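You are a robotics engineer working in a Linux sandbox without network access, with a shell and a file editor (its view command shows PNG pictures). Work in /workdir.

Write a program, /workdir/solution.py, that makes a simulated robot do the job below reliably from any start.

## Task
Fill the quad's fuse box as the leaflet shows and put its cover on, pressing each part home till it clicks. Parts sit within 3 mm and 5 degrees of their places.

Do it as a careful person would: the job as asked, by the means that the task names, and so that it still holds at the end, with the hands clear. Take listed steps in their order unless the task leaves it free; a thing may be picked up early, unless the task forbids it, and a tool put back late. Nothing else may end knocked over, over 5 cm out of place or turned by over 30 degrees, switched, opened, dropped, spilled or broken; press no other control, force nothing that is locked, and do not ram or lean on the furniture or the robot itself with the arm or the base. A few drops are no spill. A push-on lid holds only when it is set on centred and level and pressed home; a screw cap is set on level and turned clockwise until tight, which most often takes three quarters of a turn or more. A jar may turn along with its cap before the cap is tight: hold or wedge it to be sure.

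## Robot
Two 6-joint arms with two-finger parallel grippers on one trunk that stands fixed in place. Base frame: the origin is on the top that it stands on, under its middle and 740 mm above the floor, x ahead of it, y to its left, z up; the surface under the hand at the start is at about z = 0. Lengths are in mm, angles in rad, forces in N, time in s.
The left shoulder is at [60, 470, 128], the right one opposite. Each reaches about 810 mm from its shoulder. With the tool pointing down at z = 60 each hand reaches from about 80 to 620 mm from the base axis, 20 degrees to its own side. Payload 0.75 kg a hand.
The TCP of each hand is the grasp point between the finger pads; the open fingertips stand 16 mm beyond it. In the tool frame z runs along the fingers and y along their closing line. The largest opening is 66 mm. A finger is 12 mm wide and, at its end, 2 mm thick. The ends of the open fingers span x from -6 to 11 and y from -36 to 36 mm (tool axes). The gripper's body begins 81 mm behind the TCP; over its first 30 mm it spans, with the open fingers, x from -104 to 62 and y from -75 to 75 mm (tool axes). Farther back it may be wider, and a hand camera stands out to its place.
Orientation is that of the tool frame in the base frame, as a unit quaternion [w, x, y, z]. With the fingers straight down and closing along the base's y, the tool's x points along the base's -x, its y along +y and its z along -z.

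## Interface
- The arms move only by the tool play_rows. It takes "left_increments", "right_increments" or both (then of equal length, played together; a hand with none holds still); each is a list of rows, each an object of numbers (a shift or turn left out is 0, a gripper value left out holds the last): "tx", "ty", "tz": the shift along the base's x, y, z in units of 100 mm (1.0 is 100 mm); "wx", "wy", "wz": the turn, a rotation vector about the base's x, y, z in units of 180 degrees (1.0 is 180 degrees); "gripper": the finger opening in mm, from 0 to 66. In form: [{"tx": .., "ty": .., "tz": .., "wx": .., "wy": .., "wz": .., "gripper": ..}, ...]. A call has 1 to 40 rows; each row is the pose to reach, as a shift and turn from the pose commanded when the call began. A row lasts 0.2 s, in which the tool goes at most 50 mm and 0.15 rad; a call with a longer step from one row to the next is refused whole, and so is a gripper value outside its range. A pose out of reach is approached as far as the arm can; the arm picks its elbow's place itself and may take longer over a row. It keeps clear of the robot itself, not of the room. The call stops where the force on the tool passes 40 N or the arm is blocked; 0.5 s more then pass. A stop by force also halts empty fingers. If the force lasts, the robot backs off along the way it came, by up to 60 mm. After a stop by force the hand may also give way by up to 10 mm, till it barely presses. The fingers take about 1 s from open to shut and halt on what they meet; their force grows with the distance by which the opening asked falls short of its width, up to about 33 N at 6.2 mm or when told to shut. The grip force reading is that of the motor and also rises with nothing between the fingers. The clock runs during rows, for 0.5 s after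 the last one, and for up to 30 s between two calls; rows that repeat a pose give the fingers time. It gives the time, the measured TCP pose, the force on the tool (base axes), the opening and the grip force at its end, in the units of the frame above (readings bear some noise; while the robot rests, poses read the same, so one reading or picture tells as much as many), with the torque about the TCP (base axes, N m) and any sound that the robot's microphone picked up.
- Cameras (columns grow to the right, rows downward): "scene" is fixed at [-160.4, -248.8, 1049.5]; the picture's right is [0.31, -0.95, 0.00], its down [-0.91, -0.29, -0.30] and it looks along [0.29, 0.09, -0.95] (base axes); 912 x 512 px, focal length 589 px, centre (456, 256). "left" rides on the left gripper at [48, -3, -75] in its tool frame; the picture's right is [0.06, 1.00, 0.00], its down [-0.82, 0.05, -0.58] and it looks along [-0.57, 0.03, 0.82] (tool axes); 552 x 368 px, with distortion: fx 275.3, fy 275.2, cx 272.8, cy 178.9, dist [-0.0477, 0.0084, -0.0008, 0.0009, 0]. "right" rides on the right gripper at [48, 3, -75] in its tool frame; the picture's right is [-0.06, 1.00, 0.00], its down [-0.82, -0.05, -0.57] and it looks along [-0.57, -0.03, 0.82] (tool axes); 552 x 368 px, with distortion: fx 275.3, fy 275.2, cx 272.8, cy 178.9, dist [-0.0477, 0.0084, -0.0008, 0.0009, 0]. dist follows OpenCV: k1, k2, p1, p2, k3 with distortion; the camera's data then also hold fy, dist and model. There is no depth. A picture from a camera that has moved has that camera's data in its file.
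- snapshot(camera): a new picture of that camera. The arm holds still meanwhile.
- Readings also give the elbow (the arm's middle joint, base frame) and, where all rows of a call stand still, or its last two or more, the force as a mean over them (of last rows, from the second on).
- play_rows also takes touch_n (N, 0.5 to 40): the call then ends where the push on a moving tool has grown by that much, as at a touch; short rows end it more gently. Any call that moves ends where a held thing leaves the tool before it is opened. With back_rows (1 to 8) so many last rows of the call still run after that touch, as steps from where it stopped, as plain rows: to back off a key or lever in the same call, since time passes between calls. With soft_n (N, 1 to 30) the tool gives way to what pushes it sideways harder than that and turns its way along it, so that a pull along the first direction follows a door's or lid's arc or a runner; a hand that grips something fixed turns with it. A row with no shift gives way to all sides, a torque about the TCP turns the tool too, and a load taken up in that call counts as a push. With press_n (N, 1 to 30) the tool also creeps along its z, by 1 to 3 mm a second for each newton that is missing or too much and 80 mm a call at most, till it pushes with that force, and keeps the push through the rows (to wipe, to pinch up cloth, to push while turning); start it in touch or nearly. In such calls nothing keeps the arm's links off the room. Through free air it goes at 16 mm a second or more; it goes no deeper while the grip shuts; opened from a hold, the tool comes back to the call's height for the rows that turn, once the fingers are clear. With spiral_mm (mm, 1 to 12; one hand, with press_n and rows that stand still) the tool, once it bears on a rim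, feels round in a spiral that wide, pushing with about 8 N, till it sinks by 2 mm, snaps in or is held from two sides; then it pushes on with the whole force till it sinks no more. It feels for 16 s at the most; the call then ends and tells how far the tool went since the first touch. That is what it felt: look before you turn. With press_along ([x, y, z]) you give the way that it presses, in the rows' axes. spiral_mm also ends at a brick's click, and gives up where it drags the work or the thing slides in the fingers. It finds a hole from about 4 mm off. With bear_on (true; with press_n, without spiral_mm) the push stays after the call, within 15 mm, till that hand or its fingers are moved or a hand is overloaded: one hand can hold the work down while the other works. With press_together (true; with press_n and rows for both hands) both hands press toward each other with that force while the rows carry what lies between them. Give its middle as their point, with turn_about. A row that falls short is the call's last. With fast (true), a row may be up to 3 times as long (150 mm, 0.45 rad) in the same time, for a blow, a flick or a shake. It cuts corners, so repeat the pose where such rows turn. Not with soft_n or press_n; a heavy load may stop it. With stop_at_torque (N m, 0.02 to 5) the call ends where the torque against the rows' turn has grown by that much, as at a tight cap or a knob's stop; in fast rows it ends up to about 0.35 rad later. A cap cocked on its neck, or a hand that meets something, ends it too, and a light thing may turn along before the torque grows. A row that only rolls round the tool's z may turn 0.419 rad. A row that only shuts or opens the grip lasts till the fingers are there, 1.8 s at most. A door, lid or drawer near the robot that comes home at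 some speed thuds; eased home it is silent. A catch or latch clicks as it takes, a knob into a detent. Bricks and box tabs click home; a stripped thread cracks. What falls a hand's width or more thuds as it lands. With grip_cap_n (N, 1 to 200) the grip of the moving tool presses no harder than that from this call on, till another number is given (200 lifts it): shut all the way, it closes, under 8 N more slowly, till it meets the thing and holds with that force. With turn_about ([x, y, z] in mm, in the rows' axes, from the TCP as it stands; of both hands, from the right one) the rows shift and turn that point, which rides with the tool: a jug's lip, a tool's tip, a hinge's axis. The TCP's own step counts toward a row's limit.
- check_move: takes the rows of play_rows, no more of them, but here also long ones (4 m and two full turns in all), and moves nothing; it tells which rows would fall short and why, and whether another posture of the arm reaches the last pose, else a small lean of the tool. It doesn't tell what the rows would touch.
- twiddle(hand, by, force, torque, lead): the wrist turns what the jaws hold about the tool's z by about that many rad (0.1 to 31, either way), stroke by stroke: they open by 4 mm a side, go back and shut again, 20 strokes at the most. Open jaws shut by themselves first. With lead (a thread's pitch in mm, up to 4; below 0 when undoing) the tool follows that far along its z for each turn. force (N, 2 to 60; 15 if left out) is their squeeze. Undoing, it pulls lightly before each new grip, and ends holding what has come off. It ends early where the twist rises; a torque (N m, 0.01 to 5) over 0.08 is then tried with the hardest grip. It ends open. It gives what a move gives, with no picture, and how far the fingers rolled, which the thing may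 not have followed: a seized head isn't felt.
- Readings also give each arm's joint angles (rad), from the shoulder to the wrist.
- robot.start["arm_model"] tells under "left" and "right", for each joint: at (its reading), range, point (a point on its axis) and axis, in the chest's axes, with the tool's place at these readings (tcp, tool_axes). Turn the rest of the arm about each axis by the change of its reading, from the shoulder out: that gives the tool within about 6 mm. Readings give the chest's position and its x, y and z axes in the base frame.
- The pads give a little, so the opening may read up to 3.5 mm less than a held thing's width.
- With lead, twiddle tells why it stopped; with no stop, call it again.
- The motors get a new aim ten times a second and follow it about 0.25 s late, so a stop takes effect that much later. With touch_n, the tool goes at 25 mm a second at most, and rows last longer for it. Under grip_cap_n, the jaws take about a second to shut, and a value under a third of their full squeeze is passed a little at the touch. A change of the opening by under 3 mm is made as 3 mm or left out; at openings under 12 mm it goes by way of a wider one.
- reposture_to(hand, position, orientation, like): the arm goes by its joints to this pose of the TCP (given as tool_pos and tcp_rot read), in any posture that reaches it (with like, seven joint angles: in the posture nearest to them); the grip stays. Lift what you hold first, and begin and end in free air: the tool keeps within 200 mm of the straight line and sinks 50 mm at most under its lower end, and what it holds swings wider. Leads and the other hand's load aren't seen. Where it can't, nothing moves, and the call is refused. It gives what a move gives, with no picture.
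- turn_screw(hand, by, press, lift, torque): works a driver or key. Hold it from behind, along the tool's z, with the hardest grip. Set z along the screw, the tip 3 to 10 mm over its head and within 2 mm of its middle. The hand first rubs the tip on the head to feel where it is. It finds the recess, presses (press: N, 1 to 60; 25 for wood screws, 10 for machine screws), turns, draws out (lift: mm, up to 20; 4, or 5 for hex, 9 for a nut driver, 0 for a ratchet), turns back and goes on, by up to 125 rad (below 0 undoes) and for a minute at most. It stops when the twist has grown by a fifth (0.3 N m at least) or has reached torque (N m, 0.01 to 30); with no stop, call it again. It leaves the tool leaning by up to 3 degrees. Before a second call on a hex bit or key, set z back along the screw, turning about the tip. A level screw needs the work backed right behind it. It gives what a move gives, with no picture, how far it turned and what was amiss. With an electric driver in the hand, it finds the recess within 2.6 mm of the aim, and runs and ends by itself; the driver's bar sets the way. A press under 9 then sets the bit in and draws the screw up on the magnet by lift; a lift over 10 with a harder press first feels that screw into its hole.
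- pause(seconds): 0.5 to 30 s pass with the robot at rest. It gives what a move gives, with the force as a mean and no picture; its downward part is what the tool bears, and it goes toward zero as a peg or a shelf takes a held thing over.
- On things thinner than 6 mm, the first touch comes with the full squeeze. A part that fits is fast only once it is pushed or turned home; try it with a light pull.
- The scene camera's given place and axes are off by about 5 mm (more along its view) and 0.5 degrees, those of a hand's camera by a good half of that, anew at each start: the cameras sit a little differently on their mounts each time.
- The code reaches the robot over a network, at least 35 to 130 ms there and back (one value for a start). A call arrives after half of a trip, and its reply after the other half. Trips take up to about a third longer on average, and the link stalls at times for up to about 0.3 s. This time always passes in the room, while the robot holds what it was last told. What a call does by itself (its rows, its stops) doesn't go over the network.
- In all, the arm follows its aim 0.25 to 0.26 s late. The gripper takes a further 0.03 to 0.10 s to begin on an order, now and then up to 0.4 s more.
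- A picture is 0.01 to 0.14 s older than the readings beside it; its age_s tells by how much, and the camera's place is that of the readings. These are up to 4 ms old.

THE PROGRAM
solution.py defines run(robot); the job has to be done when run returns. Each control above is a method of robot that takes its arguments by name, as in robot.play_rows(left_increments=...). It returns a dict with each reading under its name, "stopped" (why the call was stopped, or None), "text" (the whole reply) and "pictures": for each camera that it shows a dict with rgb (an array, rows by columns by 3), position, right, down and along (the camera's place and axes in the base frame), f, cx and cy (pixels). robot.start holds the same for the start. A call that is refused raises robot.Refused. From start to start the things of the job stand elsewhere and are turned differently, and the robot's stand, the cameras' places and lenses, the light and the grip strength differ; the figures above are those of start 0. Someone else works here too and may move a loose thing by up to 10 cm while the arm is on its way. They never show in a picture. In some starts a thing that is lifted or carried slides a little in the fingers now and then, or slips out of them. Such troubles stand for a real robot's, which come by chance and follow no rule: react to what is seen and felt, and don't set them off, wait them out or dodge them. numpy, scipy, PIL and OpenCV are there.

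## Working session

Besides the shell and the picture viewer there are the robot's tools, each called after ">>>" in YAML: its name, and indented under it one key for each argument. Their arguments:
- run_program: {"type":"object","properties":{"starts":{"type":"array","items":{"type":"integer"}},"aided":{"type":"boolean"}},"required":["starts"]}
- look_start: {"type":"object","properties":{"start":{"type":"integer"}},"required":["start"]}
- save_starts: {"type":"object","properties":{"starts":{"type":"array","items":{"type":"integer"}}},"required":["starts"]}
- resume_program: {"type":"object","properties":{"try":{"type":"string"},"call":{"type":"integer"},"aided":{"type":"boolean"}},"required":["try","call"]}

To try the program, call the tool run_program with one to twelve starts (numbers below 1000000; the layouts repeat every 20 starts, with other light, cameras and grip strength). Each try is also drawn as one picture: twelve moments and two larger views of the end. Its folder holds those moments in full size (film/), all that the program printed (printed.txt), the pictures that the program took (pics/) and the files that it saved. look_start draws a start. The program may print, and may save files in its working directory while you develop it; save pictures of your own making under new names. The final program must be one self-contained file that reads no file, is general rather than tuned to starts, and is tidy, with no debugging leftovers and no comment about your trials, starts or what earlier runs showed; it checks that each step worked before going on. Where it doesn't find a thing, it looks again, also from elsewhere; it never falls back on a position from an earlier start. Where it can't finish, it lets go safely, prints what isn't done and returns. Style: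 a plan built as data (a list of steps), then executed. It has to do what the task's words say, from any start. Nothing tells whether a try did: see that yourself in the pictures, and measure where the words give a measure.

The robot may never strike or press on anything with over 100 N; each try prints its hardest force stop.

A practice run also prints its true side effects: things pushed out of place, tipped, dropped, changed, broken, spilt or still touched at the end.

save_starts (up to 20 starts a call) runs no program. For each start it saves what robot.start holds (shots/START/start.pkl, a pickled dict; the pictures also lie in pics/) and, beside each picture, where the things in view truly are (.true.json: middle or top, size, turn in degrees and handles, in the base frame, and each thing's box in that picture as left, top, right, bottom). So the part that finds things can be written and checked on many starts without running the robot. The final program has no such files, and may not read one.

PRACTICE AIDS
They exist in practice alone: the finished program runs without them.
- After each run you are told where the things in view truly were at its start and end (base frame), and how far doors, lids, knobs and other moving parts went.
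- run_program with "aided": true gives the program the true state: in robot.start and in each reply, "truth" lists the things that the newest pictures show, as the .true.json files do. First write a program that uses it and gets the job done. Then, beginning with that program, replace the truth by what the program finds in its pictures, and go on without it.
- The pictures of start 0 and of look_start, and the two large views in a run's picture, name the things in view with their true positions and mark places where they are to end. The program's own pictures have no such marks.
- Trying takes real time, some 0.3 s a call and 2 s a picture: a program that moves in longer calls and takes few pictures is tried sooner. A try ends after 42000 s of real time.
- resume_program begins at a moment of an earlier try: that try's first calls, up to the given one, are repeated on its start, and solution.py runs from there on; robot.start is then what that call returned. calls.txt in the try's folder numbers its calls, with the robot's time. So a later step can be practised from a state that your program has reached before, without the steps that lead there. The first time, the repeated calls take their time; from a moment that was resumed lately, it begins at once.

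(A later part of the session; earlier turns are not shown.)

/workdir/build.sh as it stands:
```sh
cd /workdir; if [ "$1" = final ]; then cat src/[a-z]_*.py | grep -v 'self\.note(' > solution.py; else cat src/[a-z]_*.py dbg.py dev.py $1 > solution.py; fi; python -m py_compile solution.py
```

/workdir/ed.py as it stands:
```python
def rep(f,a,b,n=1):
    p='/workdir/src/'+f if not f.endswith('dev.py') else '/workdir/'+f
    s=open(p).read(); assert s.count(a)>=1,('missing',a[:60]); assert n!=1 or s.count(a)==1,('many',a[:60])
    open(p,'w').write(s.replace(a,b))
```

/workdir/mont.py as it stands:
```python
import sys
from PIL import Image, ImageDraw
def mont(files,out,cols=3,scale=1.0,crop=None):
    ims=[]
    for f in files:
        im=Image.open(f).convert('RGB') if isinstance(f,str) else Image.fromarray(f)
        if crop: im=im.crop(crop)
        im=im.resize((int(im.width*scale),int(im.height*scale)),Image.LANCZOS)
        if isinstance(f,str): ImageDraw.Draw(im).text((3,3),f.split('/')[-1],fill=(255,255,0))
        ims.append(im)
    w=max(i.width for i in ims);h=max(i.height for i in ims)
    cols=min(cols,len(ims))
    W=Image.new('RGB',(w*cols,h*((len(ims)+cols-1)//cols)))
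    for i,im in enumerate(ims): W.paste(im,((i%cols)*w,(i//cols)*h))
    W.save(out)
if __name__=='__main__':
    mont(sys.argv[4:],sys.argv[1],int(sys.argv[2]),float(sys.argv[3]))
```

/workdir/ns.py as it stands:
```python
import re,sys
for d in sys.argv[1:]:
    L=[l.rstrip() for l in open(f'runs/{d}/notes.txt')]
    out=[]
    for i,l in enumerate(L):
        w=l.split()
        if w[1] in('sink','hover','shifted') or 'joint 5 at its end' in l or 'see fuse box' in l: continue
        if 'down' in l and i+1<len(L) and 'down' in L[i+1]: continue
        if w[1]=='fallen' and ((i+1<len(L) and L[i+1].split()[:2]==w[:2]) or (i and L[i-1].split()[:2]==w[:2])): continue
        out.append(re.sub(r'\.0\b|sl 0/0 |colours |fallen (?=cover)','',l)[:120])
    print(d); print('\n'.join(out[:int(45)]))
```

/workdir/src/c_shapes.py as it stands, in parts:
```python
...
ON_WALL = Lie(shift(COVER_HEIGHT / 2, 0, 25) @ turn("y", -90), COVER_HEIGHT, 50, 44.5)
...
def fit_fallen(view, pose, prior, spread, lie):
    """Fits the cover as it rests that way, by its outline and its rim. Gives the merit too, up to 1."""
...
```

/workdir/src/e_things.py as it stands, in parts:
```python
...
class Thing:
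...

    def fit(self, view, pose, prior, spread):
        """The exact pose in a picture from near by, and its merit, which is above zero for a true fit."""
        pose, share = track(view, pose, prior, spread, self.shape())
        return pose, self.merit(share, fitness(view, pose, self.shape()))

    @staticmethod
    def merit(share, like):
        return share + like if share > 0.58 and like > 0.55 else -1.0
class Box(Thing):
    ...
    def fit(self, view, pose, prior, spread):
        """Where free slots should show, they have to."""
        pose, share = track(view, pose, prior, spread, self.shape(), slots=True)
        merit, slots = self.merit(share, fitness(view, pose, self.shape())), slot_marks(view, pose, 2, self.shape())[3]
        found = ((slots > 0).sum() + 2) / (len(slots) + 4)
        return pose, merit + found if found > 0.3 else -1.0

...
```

```bash
cd /workdir && ls runs/056_start1153 | head -80; cat dev.py | head -120
```

```text
calls.txt
d011_fallen1.jpg
d011_fallen2.jpg
d011_fallen3.jpg
d011_fallen4.jpg
d011_fallen5.jpg
d015_fallen6.jpg
d019_see.jpg
d022_see.jpg
d024_see.jpg
d057_fallen7.jpg
d061_see.jpg
d075_fallen10.jpg
d075_fallen11.jpg
d075_fallen12.jpg
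d075_fallen8.jpg
d075_fallen9.jpg
d079_fallen13.jpg
d125_see.jpg
d128_see.jpg
d130_see.jpg
d148_fallen14.jpg
d148_fallen15.jpg
d148_fallen16.jpg
d148_fallen17.jpg
d148_fallen18.jpg
d152_fallen19.jpg
d193_see.jpg
d196_see.jpg
d198_see.jpg
d212_fallen20.jpg
d212_fallen21.jpg
d212_fallen22.jpg
d212_fallen23.jpg
d212_fallen24.jpg
d216_fallen25.jpg
d261_see.jpg
d264_see.jpg
d266_see.jpg
d300_fallen26.jpg
d304_see.jpg
d307_see.jpg
d309_see.jpg
d315_feel.jpg
d319_feel.jpg
d319_see.jpg
d321_see.jpg
d321_shift.jpg
d323_see.jpg
d323_shift.jpg
d325_shift.jpg
d331_feel.jpg
d331_see.jpg
d333_see.jpg
d333_shift.jpg
d335_see.jpg
d335_shift.jpg
d339_see.jpg
d339_shift.jpg
d351_shift.jpg
film
film.png
log.pkl
notes.txt
pics
printed.txt
solution.py

NOTES=[]
def _truth(job,hand,part):
    key=part.colour or part.name.split()[-1]
    tr=[t for t in hand.reply.get('truth',[]) or [] if key in t['name']]
    return sorted(tr,key=lambda t:np.linalg.norm(t['centre']-hand.pose[:3,3]))[:1]
def _note(self,tag,*a):
    n=len(self.robot.log); P=lambda *x: print(n,' '.join(' '.join(map(str,x)).split()),file=LOG,flush=True)
    if tag=='see':
        thing,view,pose,merit,wide,prior=a
        sl=slot_marks(view,pose,2,thing.shape())[3] if isinstance(thing,Box) else np.zeros(0)
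        P(f'see {thing.name} m {merit:.2f} w {wide[0]} sl {(sl>0).sum()//2}/{len(sl)//2}',pd(inv(prior)@pose).round(1))
        draw(view,[(pose,CROWN),(pose,RIM)] if thing.name=='cover' else [(pose,thing.shape()),(pose@thing.lie.frame,RIM)] if thing.name=='fallen cover' else [(pose,thing.shape())],f'd{n:03d}_see')
        NOTES.append((n,tag,thing.name,view.pose@pose,view.pose@prior,merit,list(thing.parts),len(thing.blocks)==1,self.held))
    elif tag=='feel':
        part,view,pose,share,hand,still=a
        P(f'feel {part.name} s {share:.2f} {"S"*int(still)}',pd(self.grasp@inv(hand.mount)@pose).round(1),hand.opening)
        draw(view,[(pose,CROWN),(pose,RIM)] if part.name=='cover' else [(pose,part.body+part.kind.extras)],f'd{n:03d}_feel')
        NOTES.append((n,tag,part.name,inv(hand.mount)@pose,self.held,share,self.grasp,hand.mount,np.packbits(view.mask>.5)))
    elif tag=='shifted':
        view,pose,share,change=a; P(f'shifted s {share:.2f}',change[:3].round(1),np.degrees(change[3:]).round(1)); draw(view,[(pose,CROWN)],f'd{n:03d}_shift')
    elif tag=='strays':
        view,strays=a; tr=[(t['centre'],t['tilt'],t['yaw']) for t in self.hand.reply.get('truth',[]) or [] if 'relay' in t['name']]
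        P('strays',view.pose[:3,3].round(),[('S' if s.rest is ON_SIDE else 'H' if s.rest is ON_HEAD else 'P' if s.rest is ON_PINS else 'R',*s.guess[:3,3].round().astype(int).tolist(),round(heading(s.guess)),round(tilt(s.guess))) for s in strays[:4]],tr)
        draw(view,[(inv(view.pose)@s.guess,s.blocks) for s in strays[:3]],f'd{n:03d}_strays')
    elif tag=='fallen':
        view,merit,lie,pose=a; tr=[(t['centre'],t['tilt'],t['yaw']) for t in self.hand.reply.get('truth',[]) or [] if 'cover' in t['name']]
        self._nf=getattr(self,'_nf',0)+1
        if lie is not None:
            W=view.pose@pose; P('fallen',f'{merit:.2f}','RIM' if lie is ON_RIM else 'WALL' if lie is ON_WALL else 'CROWN',W[:3,3].round(),round(heading(W)),round(tilt(W)),tr)
            draw(view,[(pose@lie.frame,COVER),(pose@lie.frame,RIM)],f'd{n:03d}_fallen{self._nf}')
        else: P('fallen none',tr)
    elif tag=='neighbours':
        stray,nb=a; draw(stray.view,[(inv(stray.view.pose)@p,b) for p,b in nb],f'd{n:03d}_nb')
    elif tag=='survey':
        thing,station,hits,number=a; P('survey',thing.name,station[0] and station[0].side,station[1],[(round(h[0]+.55,2),*h[2][:2,3].round().astype(int).tolist()) for h in hits if h[1]==number])
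    elif tag in('colours','fault'):
        P(tag,*a)
        if tag=='fault': print(n,'FAULT',str(a[0])[:100])
    else:
        hand,part=a[:2]; Q=inv(self.seat(part))@hand.pose@self.held; off,h=self.offset(part)
        P(tag,*([a[2].round(1)] if len(a)>2 else []),off.round(1),'h',h.round(1),pd(Q)[3:].round(1),hand.force.round(0),hand.reply.get('heard') or '',*[(t['centre'],t['tilt'],t['yaw']) for t in _truth(self,hand,part)],(hand.reply['stopped'] or '')[-90:])
        NOTES.append((n,tag,part.name,off,h,pd(Q),hand.force,hand.reply.get('heard')))
Job.note=_note
_play=Hand.play
def _play2(self,commands,grip=None,slack=None):
    try: _play(self,commands,grip,slack)
    finally:
        r=self.reply; n=len(self.robot.log)
        if 'out of reach' in r['text']: print(n,'SHORT',[l for l in r['text'].split('\n') if 'out of reach' in l][0][55:],file=LOG)
        if r.get('heard') not in (None,'snap'): print(n,'HEARD',r['heard'])
        NOTES.append((n,'play',self.side,self.lag,self.pose,self.joints,self.touching,r['stopped']))
Hand.play=_play2
_run=run
def run(robot):
    global LOG
    LOG=open('notes.txt','w'); robot=Rec(robot)
    try: _run(robot); robot.snapshot(camera='scene')
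    finally: import resource; print('MB',resource.getrusage(0).ru_maxrss//1024,end=' '); robot.save(); pickle.dump(NOTES,open('notes.pkl','wb')); print('cpu',round(os.times()[0]))
```

```bash
cd /workdir/runs/056_start1153 && python ../../mont.py /tmp/m.png 3 0.9 d057_fallen7.jpg d061_see.jpg d125_see.jpg d128_see.jpg d130_see.jpg d261_see.jpg
```

```text
(no output)
```

View /tmp/m.png

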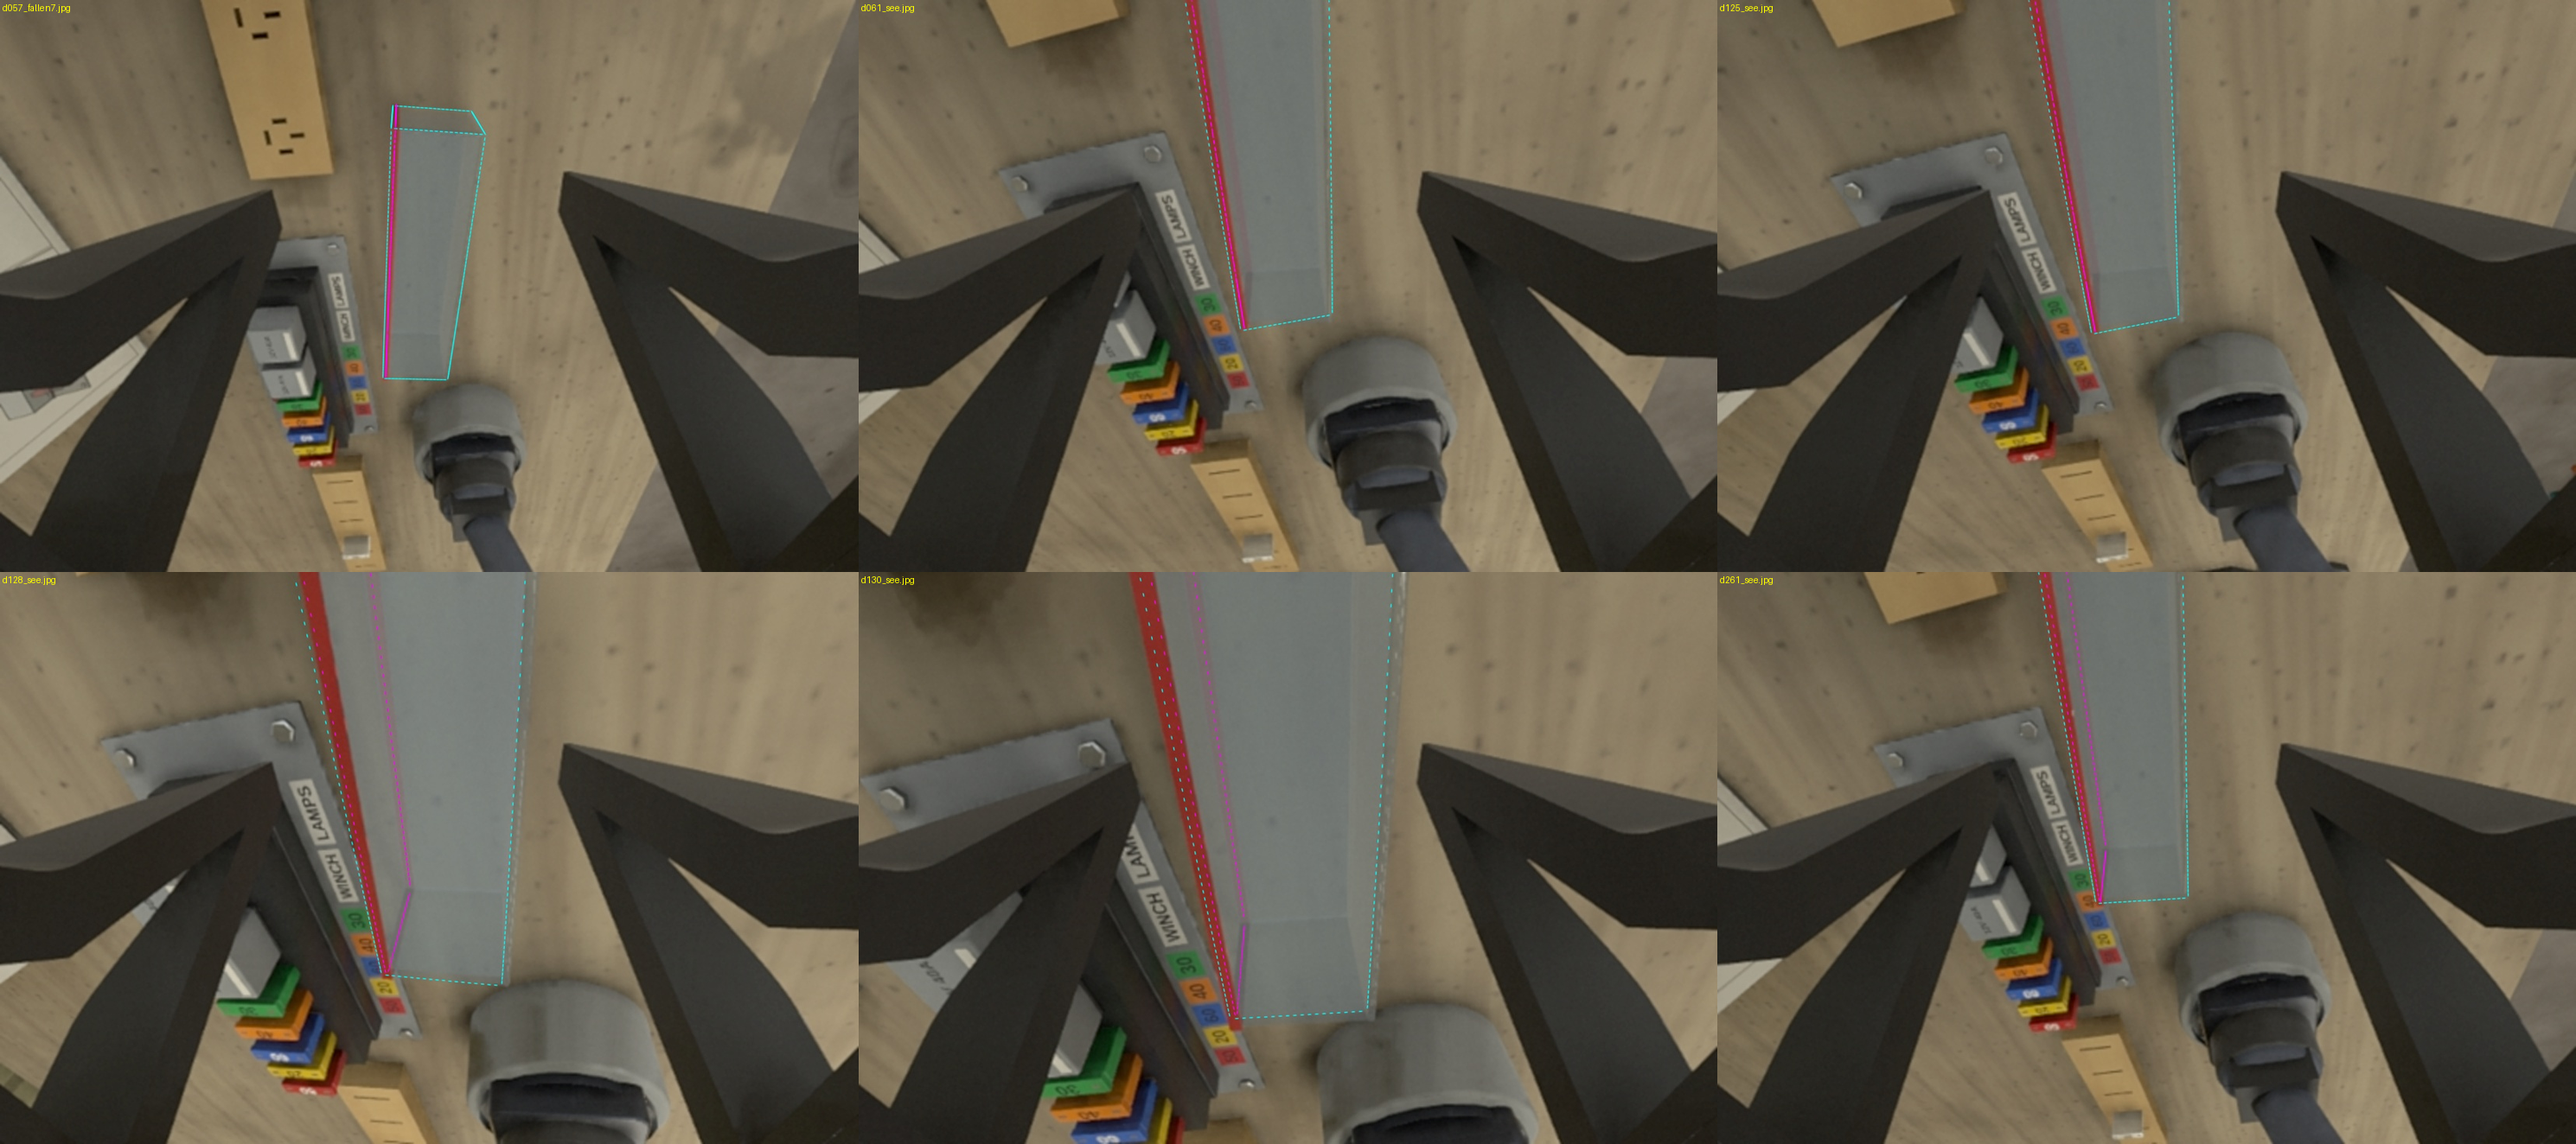

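```bash
cd /workdir && cat > /tmp/e.py <<'EOF'
from ed import rep
rep('src/e_things.py','''    def fit(self, view, pose, prior, spread):
        pose, merit = fit_fallen(view, pose, prior, spread, self.lie)
        return pose, merit - 0.4
''','''    def fit(self, view, pose, prior, spread):
        """On a wall its rim shows edge on, which tells little of its roll."""
        if self.lie is ON_WALL:
            spread = (*spread[:4], 0.002, spread[5])
        pose, merit = fit_fallen(view, pose, prior, spread, self.lie)
        return pose, merit - 0.4
''')
EOF
cat ed.py; PYTHONPATH=. python /tmp/e.py && sh build.sh t_res3.py
```

```text
def rep(f,a,b,n=1):
    p='/workdir/src/'+f if not f.endswith('dev.py') else '/workdir/'+f
    s=open(p).read(); assert s.count(a)>=1,('missing',a[:60]); assert n!=1 or s.count(a)==1,('many',a[:60])
    open(p,'w').write(s.replace(a,b))Traceback (most recent call last):
  File "/tmp/e.py", line 2, in <module>
    rep('src/e_things.py','''    def fit(self, view, pose, prior, spread):
    ~~~^^^^^^^^^^^^^^^^^^^^^^^^^^^^^^^^^^^^^^^^^^^^^^^^^^^^^^^^^^^^^^^^^^^
            pose, merit = fit_fallen(view, pose, prior, spread, self.lie)
            ^^^^^^^^^^^^^^^^^^^^^^^^^^^^^^^^^^^^^^^^^^^^^^^^^^^^^^^^^^^^^
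    ...<6 lines>...
            return pose, merit - 0.4
            ^^^^^^^^^^^^^^^^^^^^^^^^
    ''')
    ^^^^
  File "/workdir/ed.py", line 3, in rep
    s=open(p).read(); assert s.count(a)>=1,('missing',a[:60]); assert n!=1 or s.count(a)==1,('many',a[:60])
      ~~~~^^^
FileNotFoundError: [Errno 2] No such file or directory: '/workdir/src/src/e_things.py'
```

>>> resume_program:
  try: "048_start1153"
  call: 478
  aided: true

```text
start 1153: the program ran to its end; ended at 1114 s after 218 calls; force stops 0; side effects: none; picture: runs/057_start1153/film.png
truly, at the start (base frame, mm): yellow maxi fuse middle [128.0, 100.0, 23.0], turned -90.0 degrees; green maxi fuse middle [128.0, 220.0, 23.0], turned -90.0 degrees; orange maxi fuse middle [128.0, 60.0, 23.0], turned -90.0 degrees; red maxi fuse middle [128.0, 140.0, 23.0], turned -90.0 degrees; blue maxi fuse middle [128.0, 260.0, 23.0], turned -90.0 degrees; cube relay middle [103.0, -281.0, 26.0], turned -90.0 degrees; cube relay middle [103.0, -339.0, 26.0], turned -90.0 degrees; clear fuse cover middle [200.0, -328.0, 23.0], turned -98.0 degrees; fuse box leaflet middle [378.0, -307.0, 133.0], turned -81.0 degrees; white maxi fuse middle [128.0, 180.0, 23.0], turned -90.0 degrees; flashlight middle [438.0, 485.0, 22.0], turned -35.0 degrees
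truly, at the end (base frame, mm): yellow maxi fuse middle [129.0, -47.0, 38.0], turned -90.0 degrees; green maxi fuse middle [128.0, -101.0, 38.0], turned -90.0 degrees; orange maxi fuse middle [128.0, -83.0, 37.0], turned -90.0 degrees; red maxi fuse middle [128.0, -29.0, 38.0], turned -90.0 degrees; blue maxi fuse middle [128.0, -65.0, 39.0], turned -90.0 degrees; cube relay middle [128.0, -129.0, 41.0], turned -90.0 degrees; cube relay middle [128.0, -163.0, 40.0], turned -90.0 degrees; clear fuse cover middle [128.0, -100.0, 40.0], turned -90.0 degrees; fuse box leaflet middle [378.0, -307.0, 133.0], turned -82.0 degrees; flashlight middle [438.0, 485.0, 22.0], turned -35.0 degrees; white maxi fuse middle [128.0, 180.0, 23.0], turned -90.0 degrees
61 FAULT the fallen cover isn't where it was seen
RESULT None
[([128.0, -100.0, 40.0], 0, -90.0)] 218 cpu 98
```

```bash
cd /workdir && sed -i "s#'src/e_things.py'#'e_things.py'#" /tmp/e.py && PYTHONPATH=. python /tmp/e.py && sh build.sh t_res3.py && grep -n "edge on" solution.py
```

```text
1261:        """On a wall its rim shows edge on, which tells little of its roll."""
```

>>> resume_program:
  try: "048_start1153"
  call: 478
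  aided: true

```text
start 1153: the program ran to its end; ended at 1279 s after 265 calls; force stops 0; side effects: none; picture: runs/058_start1153/film.png
truly, at the start (base frame, mm): yellow maxi fuse middle [128.0, 100.0, 23.0], turned -90.0 degrees; green maxi fuse middle [128.0, 220.0, 23.0], turned -90.0 degrees; orange maxi fuse middle [128.0, 60.0, 23.0], turned -90.0 degrees; red maxi fuse middle [128.0, 140.0, 23.0], turned -90.0 degrees; blue maxi fuse middle [128.0, 260.0, 23.0], turned -90.0 degrees; cube relay middle [103.0, -281.0, 26.0], turned -90.0 degrees; cube relay middle [103.0, -339.0, 26.0], turned -90.0 degrees; clear fuse cover middle [200.0, -328.0, 23.0], turned -98.0 degrees; fuse box leaflet middle [378.0, -307.0, 133.0], turned -81.0 degrees; white maxi fuse middle [128.0, 180.0, 23.0], turned -90.0 degrees; flashlight middle [438.0, 485.0, 22.0], turned -35.0 degrees
truly, at the end (base frame, mm): yellow maxi fuse middle [129.0, -47.0, 38.0], turned -90.0 degrees; green maxi fuse middle [128.0, -101.0, 38.0], turned -90.0 degrees; orange maxi fuse middle [128.0, -83.0, 37.0], turned -90.0 degrees; red maxi fuse middle [128.0, -29.0, 38.0], turned -90.0 degrees; blue maxi fuse middle [128.0, -65.0, 39.0], turned -90.0 degrees; cube relay middle [128.0, -129.0, 41.0], turned -90.0 degrees; cube relay middle [128.0, -163.0, 40.0], turned -90.0 degrees; clear fuse cover middle [128.0, -100.0, 40.0], turned -90.0 degrees; fuse box leaflet middle [378.0, -307.0, 133.0], turned -82.0 degrees; flashlight middle [438.0, 485.0, 22.0], turned -35.0 degrees; white maxi fuse middle [128.0, 180.0, 23.0], turned -90.0 degrees
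78 FAULT it slipped out of the fingers
83 HEARD thud
108 FAULT it slipped out of the fingers
RESULT None
[([128.0, -100.0, 40.0], 0, -90.0)] 265 cpu 139
```

>>> resume_program:
  try: "038_start1150"
  call: 454
  aided: true

```text
start 1150: the program ran to its end; ended at 1075 s after 168 calls; force stops 0; side effects: none; picture: runs/059_start1150/film.png
truly, at the start (base frame, mm): yellow maxi fuse middle [128.0, 100.0, 23.0], turned -90.0 degrees; green maxi fuse middle [128.0, 220.0, 23.0], turned -90.0 degrees; orange maxi fuse middle [128.0, 60.0, 23.0], turned -90.0 degrees; red maxi fuse middle [128.0, 140.0, 23.0], turned -90.0 degrees; blue maxi fuse middle [128.0, 260.0, 23.0], turned -90.0 degrees; cube relay middle [103.0, -281.0, 26.0], turned -90.0 degrees; cube relay middle [103.0, -339.0, 26.0], turned -90.0 degrees; clear fuse cover middle [187.0, -325.0, 23.0], turned -76.0 degrees; fuse box leaflet middle [375.0, -326.0, 133.0], turned -86.0 degrees; white maxi fuse middle [128.0, 180.0, 23.0], turned -90.0 degrees; flashlight middle [438.0, 485.0, 22.0], turned -35.0 degrees
truly, at the end (base frame, mm): yellow maxi fuse middle [128.0, -47.0, 38.0], turned -90.0 degrees; green maxi fuse middle [129.0, -101.0, 38.0], turned -90.0 degrees; orange maxi fuse middle [128.0, -83.0, 38.0], turned -90.0 degrees; red maxi fuse middle [129.0, -29.0, 38.0], turned -90.0 degrees; blue maxi fuse middle [129.0, -65.0, 38.0], turned -90.0 degrees; cube relay middle [128.0, -129.0, 40.0], turned -90.0 degrees; cube relay middle [128.0, -163.0, 40.0], turned -89.0 degrees; clear fuse cover middle [128.0, -100.0, 40.0], turned -90.0 degrees; fuse box leaflet middle [375.0, -326.0, 133.0], turned -86.0 degrees; flashlight middle [438.0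, 485.0, 22.0], turned -35.0 degrees; white maxi fuse middle [128.0, 180.0, 23.0], turned -90.0 degrees
29 FAULT the hand bumped into something
90 FAULT the hand bumped into something
RESULT None
[([128.0, -100.0, 40.0], 0, -90.0)] 168 cpu 118
```

>>> resume_program:
  try: "042_start1149"
  call: 444
  aided: true

```text
start 1149: the program ran to its end; ended at 1568 s after 386 calls; force stops 0; side effects: none; picture: runs/060_start1149/film.png
truly, at the start (base frame, mm): yellow maxi fuse middle [128.0, 100.0, 23.0], turned -90.0 degrees; green maxi fuse middle [128.0, 220.0, 23.0], turned -90.0 degrees; orange maxi fuse middle [128.0, 60.0, 23.0], turned -90.0 degrees; red maxi fuse middle [128.0, 140.0, 23.0], turned -90.0 degrees; blue maxi fuse middle [128.0, 260.0, 23.0], turned -90.0 degrees; cube relay middle [103.0, -281.0, 26.0], turned -90.0 degrees; cube relay middle [103.0, -339.0, 26.0], turned -90.0 degrees; clear fuse cover middle [238.0, -345.0, 23.0], turned -110.0 degrees; fuse box leaflet middle [440.0, -320.0, 133.0], turned -85.0 degrees; white maxi fuse middle [128.0, 180.0, 23.0], turned -90.0 degrees; flashlight middle [438.0, 485.0, 22.0], turned -35.0 degrees
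truly, at the end (base frame, mm): yellow maxi fuse middle [129.0, -47.0, 38.0], turned -90.0 degrees; green maxi fuse middle [128.0, -101.0, 38.0], turned -90.0 degrees; orange maxi fuse middle [129.0, -83.0, 39.0], turned -90.0 degrees; red maxi fuse middle [129.0, -29.0, 38.0], turned -90.0 degrees; blue maxi fuse middle [128.0, -65.0, 37.0], turned -90.0 degrees; cube relay middle [128.0, -129.0, 40.0], turned -90.0 degrees; cube relay middle [128.0, -163.0, 41.0], turned -90.0 degrees; clear fuse cover middle [40.0, -221.0, 23.0], turned -91.0 degrees; fuse box leaflet middle [440.0, -320.0, 133.0], turned -85.0 degrees; flashlight middle [438.0, 485.0, 22.0], turned -35.0 degrees; white maxi fuse middle [128.0, 180.0, 23.0], turned -90.0 degrees
89 FAULT the cover was dropped and is nowhere to be seen
119 FAULT the cover was dropped and is nowhere to be seen
193 FAULT the hand bumped into something
227 FAULT the cover was dropped and is nowhere to be seen
257 FAULT the cover was dropped and is nowhere to be seen
291 FAULT the cover was dropped and is nowhere to be seen
321 FAULT the cover was dropped and is nowhere to be seen
352 FAULT the cover was dropped and is nowhere to be seen
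382 FAULT the cover was dropped and is nowhere to be seen
RESULT the cover was dropped and is nowhere to be seen
[([40.0, -221.0, 23.0], 0, -91.0)] 386 cpu 473
```

```bash
cd /workdir && sed -i 's/out\[:int(45)\]/out[:int(70)]/' ns.py && python ns.py 058_start1153 059_start1150 060_start1149 | cut -c1-130
```

```text
058_start1153
15 fallen 0.90 CROWN [ 235. -176. -3.] 15 3 [([232, -176, 23], 180, -81)]
16 spot [ 1. -202.] 168 0.248 107
19 see cover m 0.48 w 4 [ 5.7 -3. -1.4 0.9 -0.9 0.7]
22 see cover m 0.44 w 4 [-3.9 -0.3 1.2 0.1 1.1 0.5]
24 see cover m 0.44 w 4 [-0.6 2.4 0.7 0.1 0. 0.2]
48 down [ -0.9 -0.1 -10.4] [-2. -4. 13.]
55 fallen 0.93 WALL [ 33. -195. -5.] -1 3 [([29, -199, 25], 90, -97)]
56 spot [ 1. -202.] 168 0.248 107
59 see cover m 0.48 w 4 [ 5.5 -2.2 0.5 0.8 -0.6 0.8]
62 see cover m 0.42 w 4 [-2.9 -0.8 -2.5 0.8 -0.4 0.2]
64 see cover m 0.42 w 4 [-0.3 -3.4 -2.3 2. -0.1 1.2]
76 down [-0.1 -0.4 12.6] [-1. -0. 1.]
78 fault it slipped out of the fingers
96 fallen 0.95 CROWN [ 223. -385. -3.] 25 3 []
97 spot [ 1. -202.] 168 0.217 107
100 see cover m 0.49 w 4 [ 3.8 -5. -0.4 0.2 -0.8 0.9]
103 see cover m 0.43 w 4 [ 1.3 0.9 1.6 0.2 -3. 0.6]
105 see cover m 0.43 w 4 [-0.2 3. 0.8 -0.5 0.2 0.3]
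108 fault it slipped out of the fingers
126 fallen 0.95 CROWN [ 226. -382. -3.] 27 3 [([220, -378, 23], 180, -69)]
127 spot [ 1. -217.] 167 0.22 107
130 see cover m 0.47 w 4 [ 1.2 -5.7 -0.7 0.8 -0.7 1. ]
133 see cover m 0.44 w 4 [-2.3 3. 1. -0.4 0.7 0.4]
135 see cover m 0.44 w 4 [ 0.7 0. 1.5 -0.1 0.6 0.3]
160 down [-0.9 1.3 -9.4] [-0. -1. 18.]
167 fallen 0.93 WALL [ 36. -208. -5.] -1 3 [([30, -212, 25], 90, -97)]
168 spot [ 1. -217.] 167 0.22 107
171 see cover m 0.47 w 4 [ 3. -0.9 1. 0.3 -0.3 0.7]
174 see cover m 0.46 w 4 [-0.9 1.7 -4.9 -2. 0.5 0.8]
177 see cover m 0.46 w 4 [-2.2 -2. 2.8 2.4 -0.7 -0.4]
202 down [-1.4 -0.2 -9.9] [-3. -3. 16.]
209 fallen 0.71 RIM [ 30. -212. -8.] -1 3 [([27, -215, 23], 0, -97)]
213 see cover m 0.24 w 4 [ 6.5 2.1 2.1 -0.2 -0.5 1. ]
216 see cover m 0.32 w 4 [-2.5 -2.5 0.3 -0.4 0.5 0.5]
218 see cover m 0.24 w 4 [-1.2 -0.1 0.4 0. 0.2 0.2]
224 feel cover s 0.97 S [ 0. -0.3 0.9 0. 0.2 0.1] 49
224 lifted [-100.3 -118.3] h 42.2 [ 1.1 -2.6 0.8] [ 0. 0. -4.] ([25, -218, 86], 0, -96)
228 feel cover s 0.96 [ 0. 0.8 0.8 -0.4 0.2 0.1] 49
258 relaxed [-1.5 2.7] h -0.4 [ 0.6 -0.2 -0.1] [0. 4. 6.] ([128, -100, 40], 0, -90)
059_start1150
16 fallen 0.84 WALL [ 161. -276. -3.] -3 2 [([208, -274, 25], 90, -96)]
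22 spot [ -14. -217.] 164 0.23 107
25 see cover m 0.44 w 4 [ 5.9 -3.1 0.9 -0.8 0.1 0. ]
28 see cover m 0.41 w 4 [ 0.5 0.5 2.6 -1.3 0.4 0. ]
29 fault the hand bumped into something
47 fallen 0.90 WALL [ 204. -278. -5.] 177 2 [([208, -274, 25], 90, -96)]
48 spot [246. -7.] 22 0.143 54
51 see cover m 0.40 w 4 [-3.8 -1.2 -1. -1.1 -0. 0.2]
54 see cover m 0.42 w 4 [-0.2 1.4 -0.2 0.4 0.5 -0.5]
56 see cover m 0.37 w 4 [-0.4 2.6 2.1 -0.8 0.1 0.1]
75 down [ 1.1 1.1 -3. ] [-2. -2. 9.]
82 fallen 0.70 RIM [208. -1. -8.] 0 1 [([210, 4, 23], 0, -93)]
86 see cover m 0.18 w 4 [ 4.5 -0.6 4.4 -1.3 -1.1 -0.4]
89 see cover m 0.17 w 4 [ 2. -2.2 0. 1.3 0.8 -0.8]
90 fault the hand bumped into something
108 fallen 0.76 RIM [263. 29. -6.] -1 0 [([265, 33, 23], 0, -94)]
112 see cover m 0.21 w 4 [ 4. -1.5 0.8 -0.2 -0. -0.2]
115 see cover m 0.32 w 4 [ 0.1 1.5 1.6 -0.6 0. -0.1]
118 see cover m 0.29 w 4 [ 0.4 0.9 0.4 0.1 0. -0. ]
124 feel cover s 1.01 [-0.1 -2.3 0.8 0.5 0.1 -0.1] 49
124 lifted [136.5 129.4] h 44.3 [-0.8 0.1 -1.6] [ 0. -1. -4.] ([265, 37, 85], 0, -94)
128 feel cover s 0.98 [-0.1 -1.7 0.8 0.2 0.1 -0.1] 49
161 relaxed [-0.6 1.6] h 0.7 [-0.2 -0.2 0.1] [ 1. -3. 2.] ([128, -100, 40], 0, -90)
060_start1149
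15 fallen 0.89 CROWN [ 283. -157. 8.] -15 3 [([274, -177, 23], 180, -105)]
16 spot [ 16. -202.] 171 0.227 107
19 see cover m 0.48 w 4 [-2.3 -2.4 -3.6 0.7 -1. 0.3]
22 see cover m 0.44 w 4 [-5.5 -3.7 0.4 -0.2 1.4 0.3]
24 see cover m 0.46 w 4 [ 0.7 0.6 1. -0.1 -2. 0. ]
47 down [-0.4 0.4 -4.8] [ 1. -1. 16.]
54 fallen 0.89 WALL [ 49. -187. 5.] -1 7 [([50, -216, 25], 90, -91)]
55 spot [ 16. -202.] 171 0.23 107
58 see cover m 0.35 w 4 [-3.7 -4.6 -1.6 3.7 -0. -0.3]
61 see cover m 0.24 w 4 [-0.8 1.8 -1.5 1.3 0. 0.7]
63 see cover m 0.26 w 4 [-4.6 -0.1 5.8 1.3 0.2 -0.7]
82 down [-0.8 0.4 -0.9] [-0. -3. 10.]
89 fallen 0.49 RIM [ 36. -190. 9.] 0 5 [([40, -221, 23], 0, -91)]
89 fault the cover was dropped and is nowhere to be seen
107 fallen 0.63 RIM [ 40. -190. 6.] 0 5 [([40, -221, 23], 0, -91)]
111 fallen 0.67 RIM [ 41. -192. 6.] 0 5 [([40, -221, 23], 0, -91)]
115 fallen 0.45 RIM [122. -12. 33.] -3 18 [([40, -221, 23], 0, -91)]
119 fallen 0.50 RIM [ 107. -202. 19.] -2 16 [([40, -221, 23], 0, -91)]
119 fault the cover was dropped and is nowhere to be seen
137 fallen 0.68 CROWN [ 43. -211. -8.] 0 6 [([40, -221, 23], 0, -91)]
188 spot [ -14. -217.] 164 0.877 107
191 see cover m 0.14 w 4 [ -2.1 8.4 -10.6 2. -2.9 1.2]
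193 fault the hand bumped into something
211 fallen 0.67 RIM [ 42. -193. 4.] 0 5 [([40, -221, 23], 0, -91)]
215 fallen 0.59 RIM [ 39. -191. 8.] 0 6 [([40, -221, 23], 0, -91)]
219 fallen 0.48 RIM [140. 41. 47.] -10 17 [([40, -221, 23], 0, -91)]
223 fallen 0.61 RIM [ 43. -174. -2.] 1 3 [([40, -221, 23], 0, -91)]
227 fallen 0.61 WALL [ 97. -160. -15.] -180 13 [([40, -221, 23], 0, -91)]
227 fault the cover was dropped and is nowhere to be seen
245 fallen 0.51 RIM [126. 1. 28.] -7 7 [([40, -221, 23], 0, -91)]
249 fallen 0.67 RIM [ 39. -192. 6.] 0 5 [([40, -221, 23], 0, -91)]
253 fallen 0.42 RIM [119. -8. 14.] -5 45 [([40, -221, 23], 0, -91)]
257 fallen 0.50 RIM [ 105. -217. 37.] 2 16 [([40, -221, 23], 0, -91)]
257 fault the cover was dropped and is nowhere to be seen
275 fallen 0.64 RIM [ 42. -192. 5.] 0 5 [([40, -221, 23], 0, -91)]
279 fallen 0.63 RIM [ 39. -191. 6.] 0 5 [([40, -221, 23], 0, -91)]
283 fallen 0.65 RIM [ 41. -191. 5.] 0 6 [([40, -221, 23], 0, -91)]
287 fallen 0.42 RIM [122. -6. 27.] -2 16 [([40, -221, 23], 0, -91)]
291 fallen 0.66 WALL [ 56. -212. -8.] 0 11 [([40, -221, 23], 0, -91)]
291 fault the cover was dropped and is nowhere to be seen
309 fallen 0.64 RIM [ 40. -192. 5.] 0 5 [([40, -221, 23], 0, -91)]
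313 fallen 0.53 RIM [ 38. -190. 9.] 0 4 [([40, -221, 23], 0, -91)]
317 fallen 0.44 RIM [131. 13. 9.] -14 16 [([40, -221, 23], 0, -91)]
321 fallen 0.51 RIM [ 110. -202. 19.] -4 17 [([40, -221, 23], 0, -91)]
321 fault the cover was dropped and is nowhere to be seen
339 fallen 0.42 RIM [124. -29. 56.] 2 7 [([40, -221, 23], 0, -91)]
343 fallen 0.57 RIM [ 39. -190. 11.] 0 5 [([40, -221, 23], 0, -91)]
347 fallen 0.40 RIM [122. -3. 22.] 1 19 [([40, -221, 23], 0, -91)]
352 fallen 0.34 CROWN [ 385. -354. 12.] 11 9 [([40, -221, 23], 0, -91)]
352 fault the cover was dropped and is nowhere to be seen
370 fallen 0.66 RIM [ 41. -192. 4.] -1 6 [([40, -221, 23], 0, -91)]
374 fallen 0.47 CROWN [ 41. -201. -13.] -1 4 [([40, -221, 23], 0, -91)]
378 fallen 0.46 RIM [135. 29. 15.] -11 26 [([40, -221, 23], 0, -91)]
382 fallen 0.38 RIM [ 104. -195. 23.] 1 19 [([40, -221, 23], 0, -91)]
382 fault the cover was dropped and is nowhere to be seen
```

```bash
cd /workdir/runs && ls 060_start1149 | grep -E "d089|d107|d137|d054" ; ls 059_start1150 | grep -E "d016|d025|d028|d082|d089"; python ../mont.py /tmp/m.png 3 0.8 060_start1149/d054_fallen*.jpg 060_start1149/d089_fallen*.jpg 060_start1149/d107_fallen*.jpg 059_start1150/d016_fallen*.jpg 059_start1150/d028_see.jpg 059_start1150/d089_see.jpg
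```

```text
d054_fallen7.jpg
d089_fallen8.jpg
d107_fallen14.jpg
d137_fallen23.jpg
d016_fallen6.jpg
d025_see.jpg
d028_see.jpg
d082_fallen13.jpg
d089_see.jpg
```

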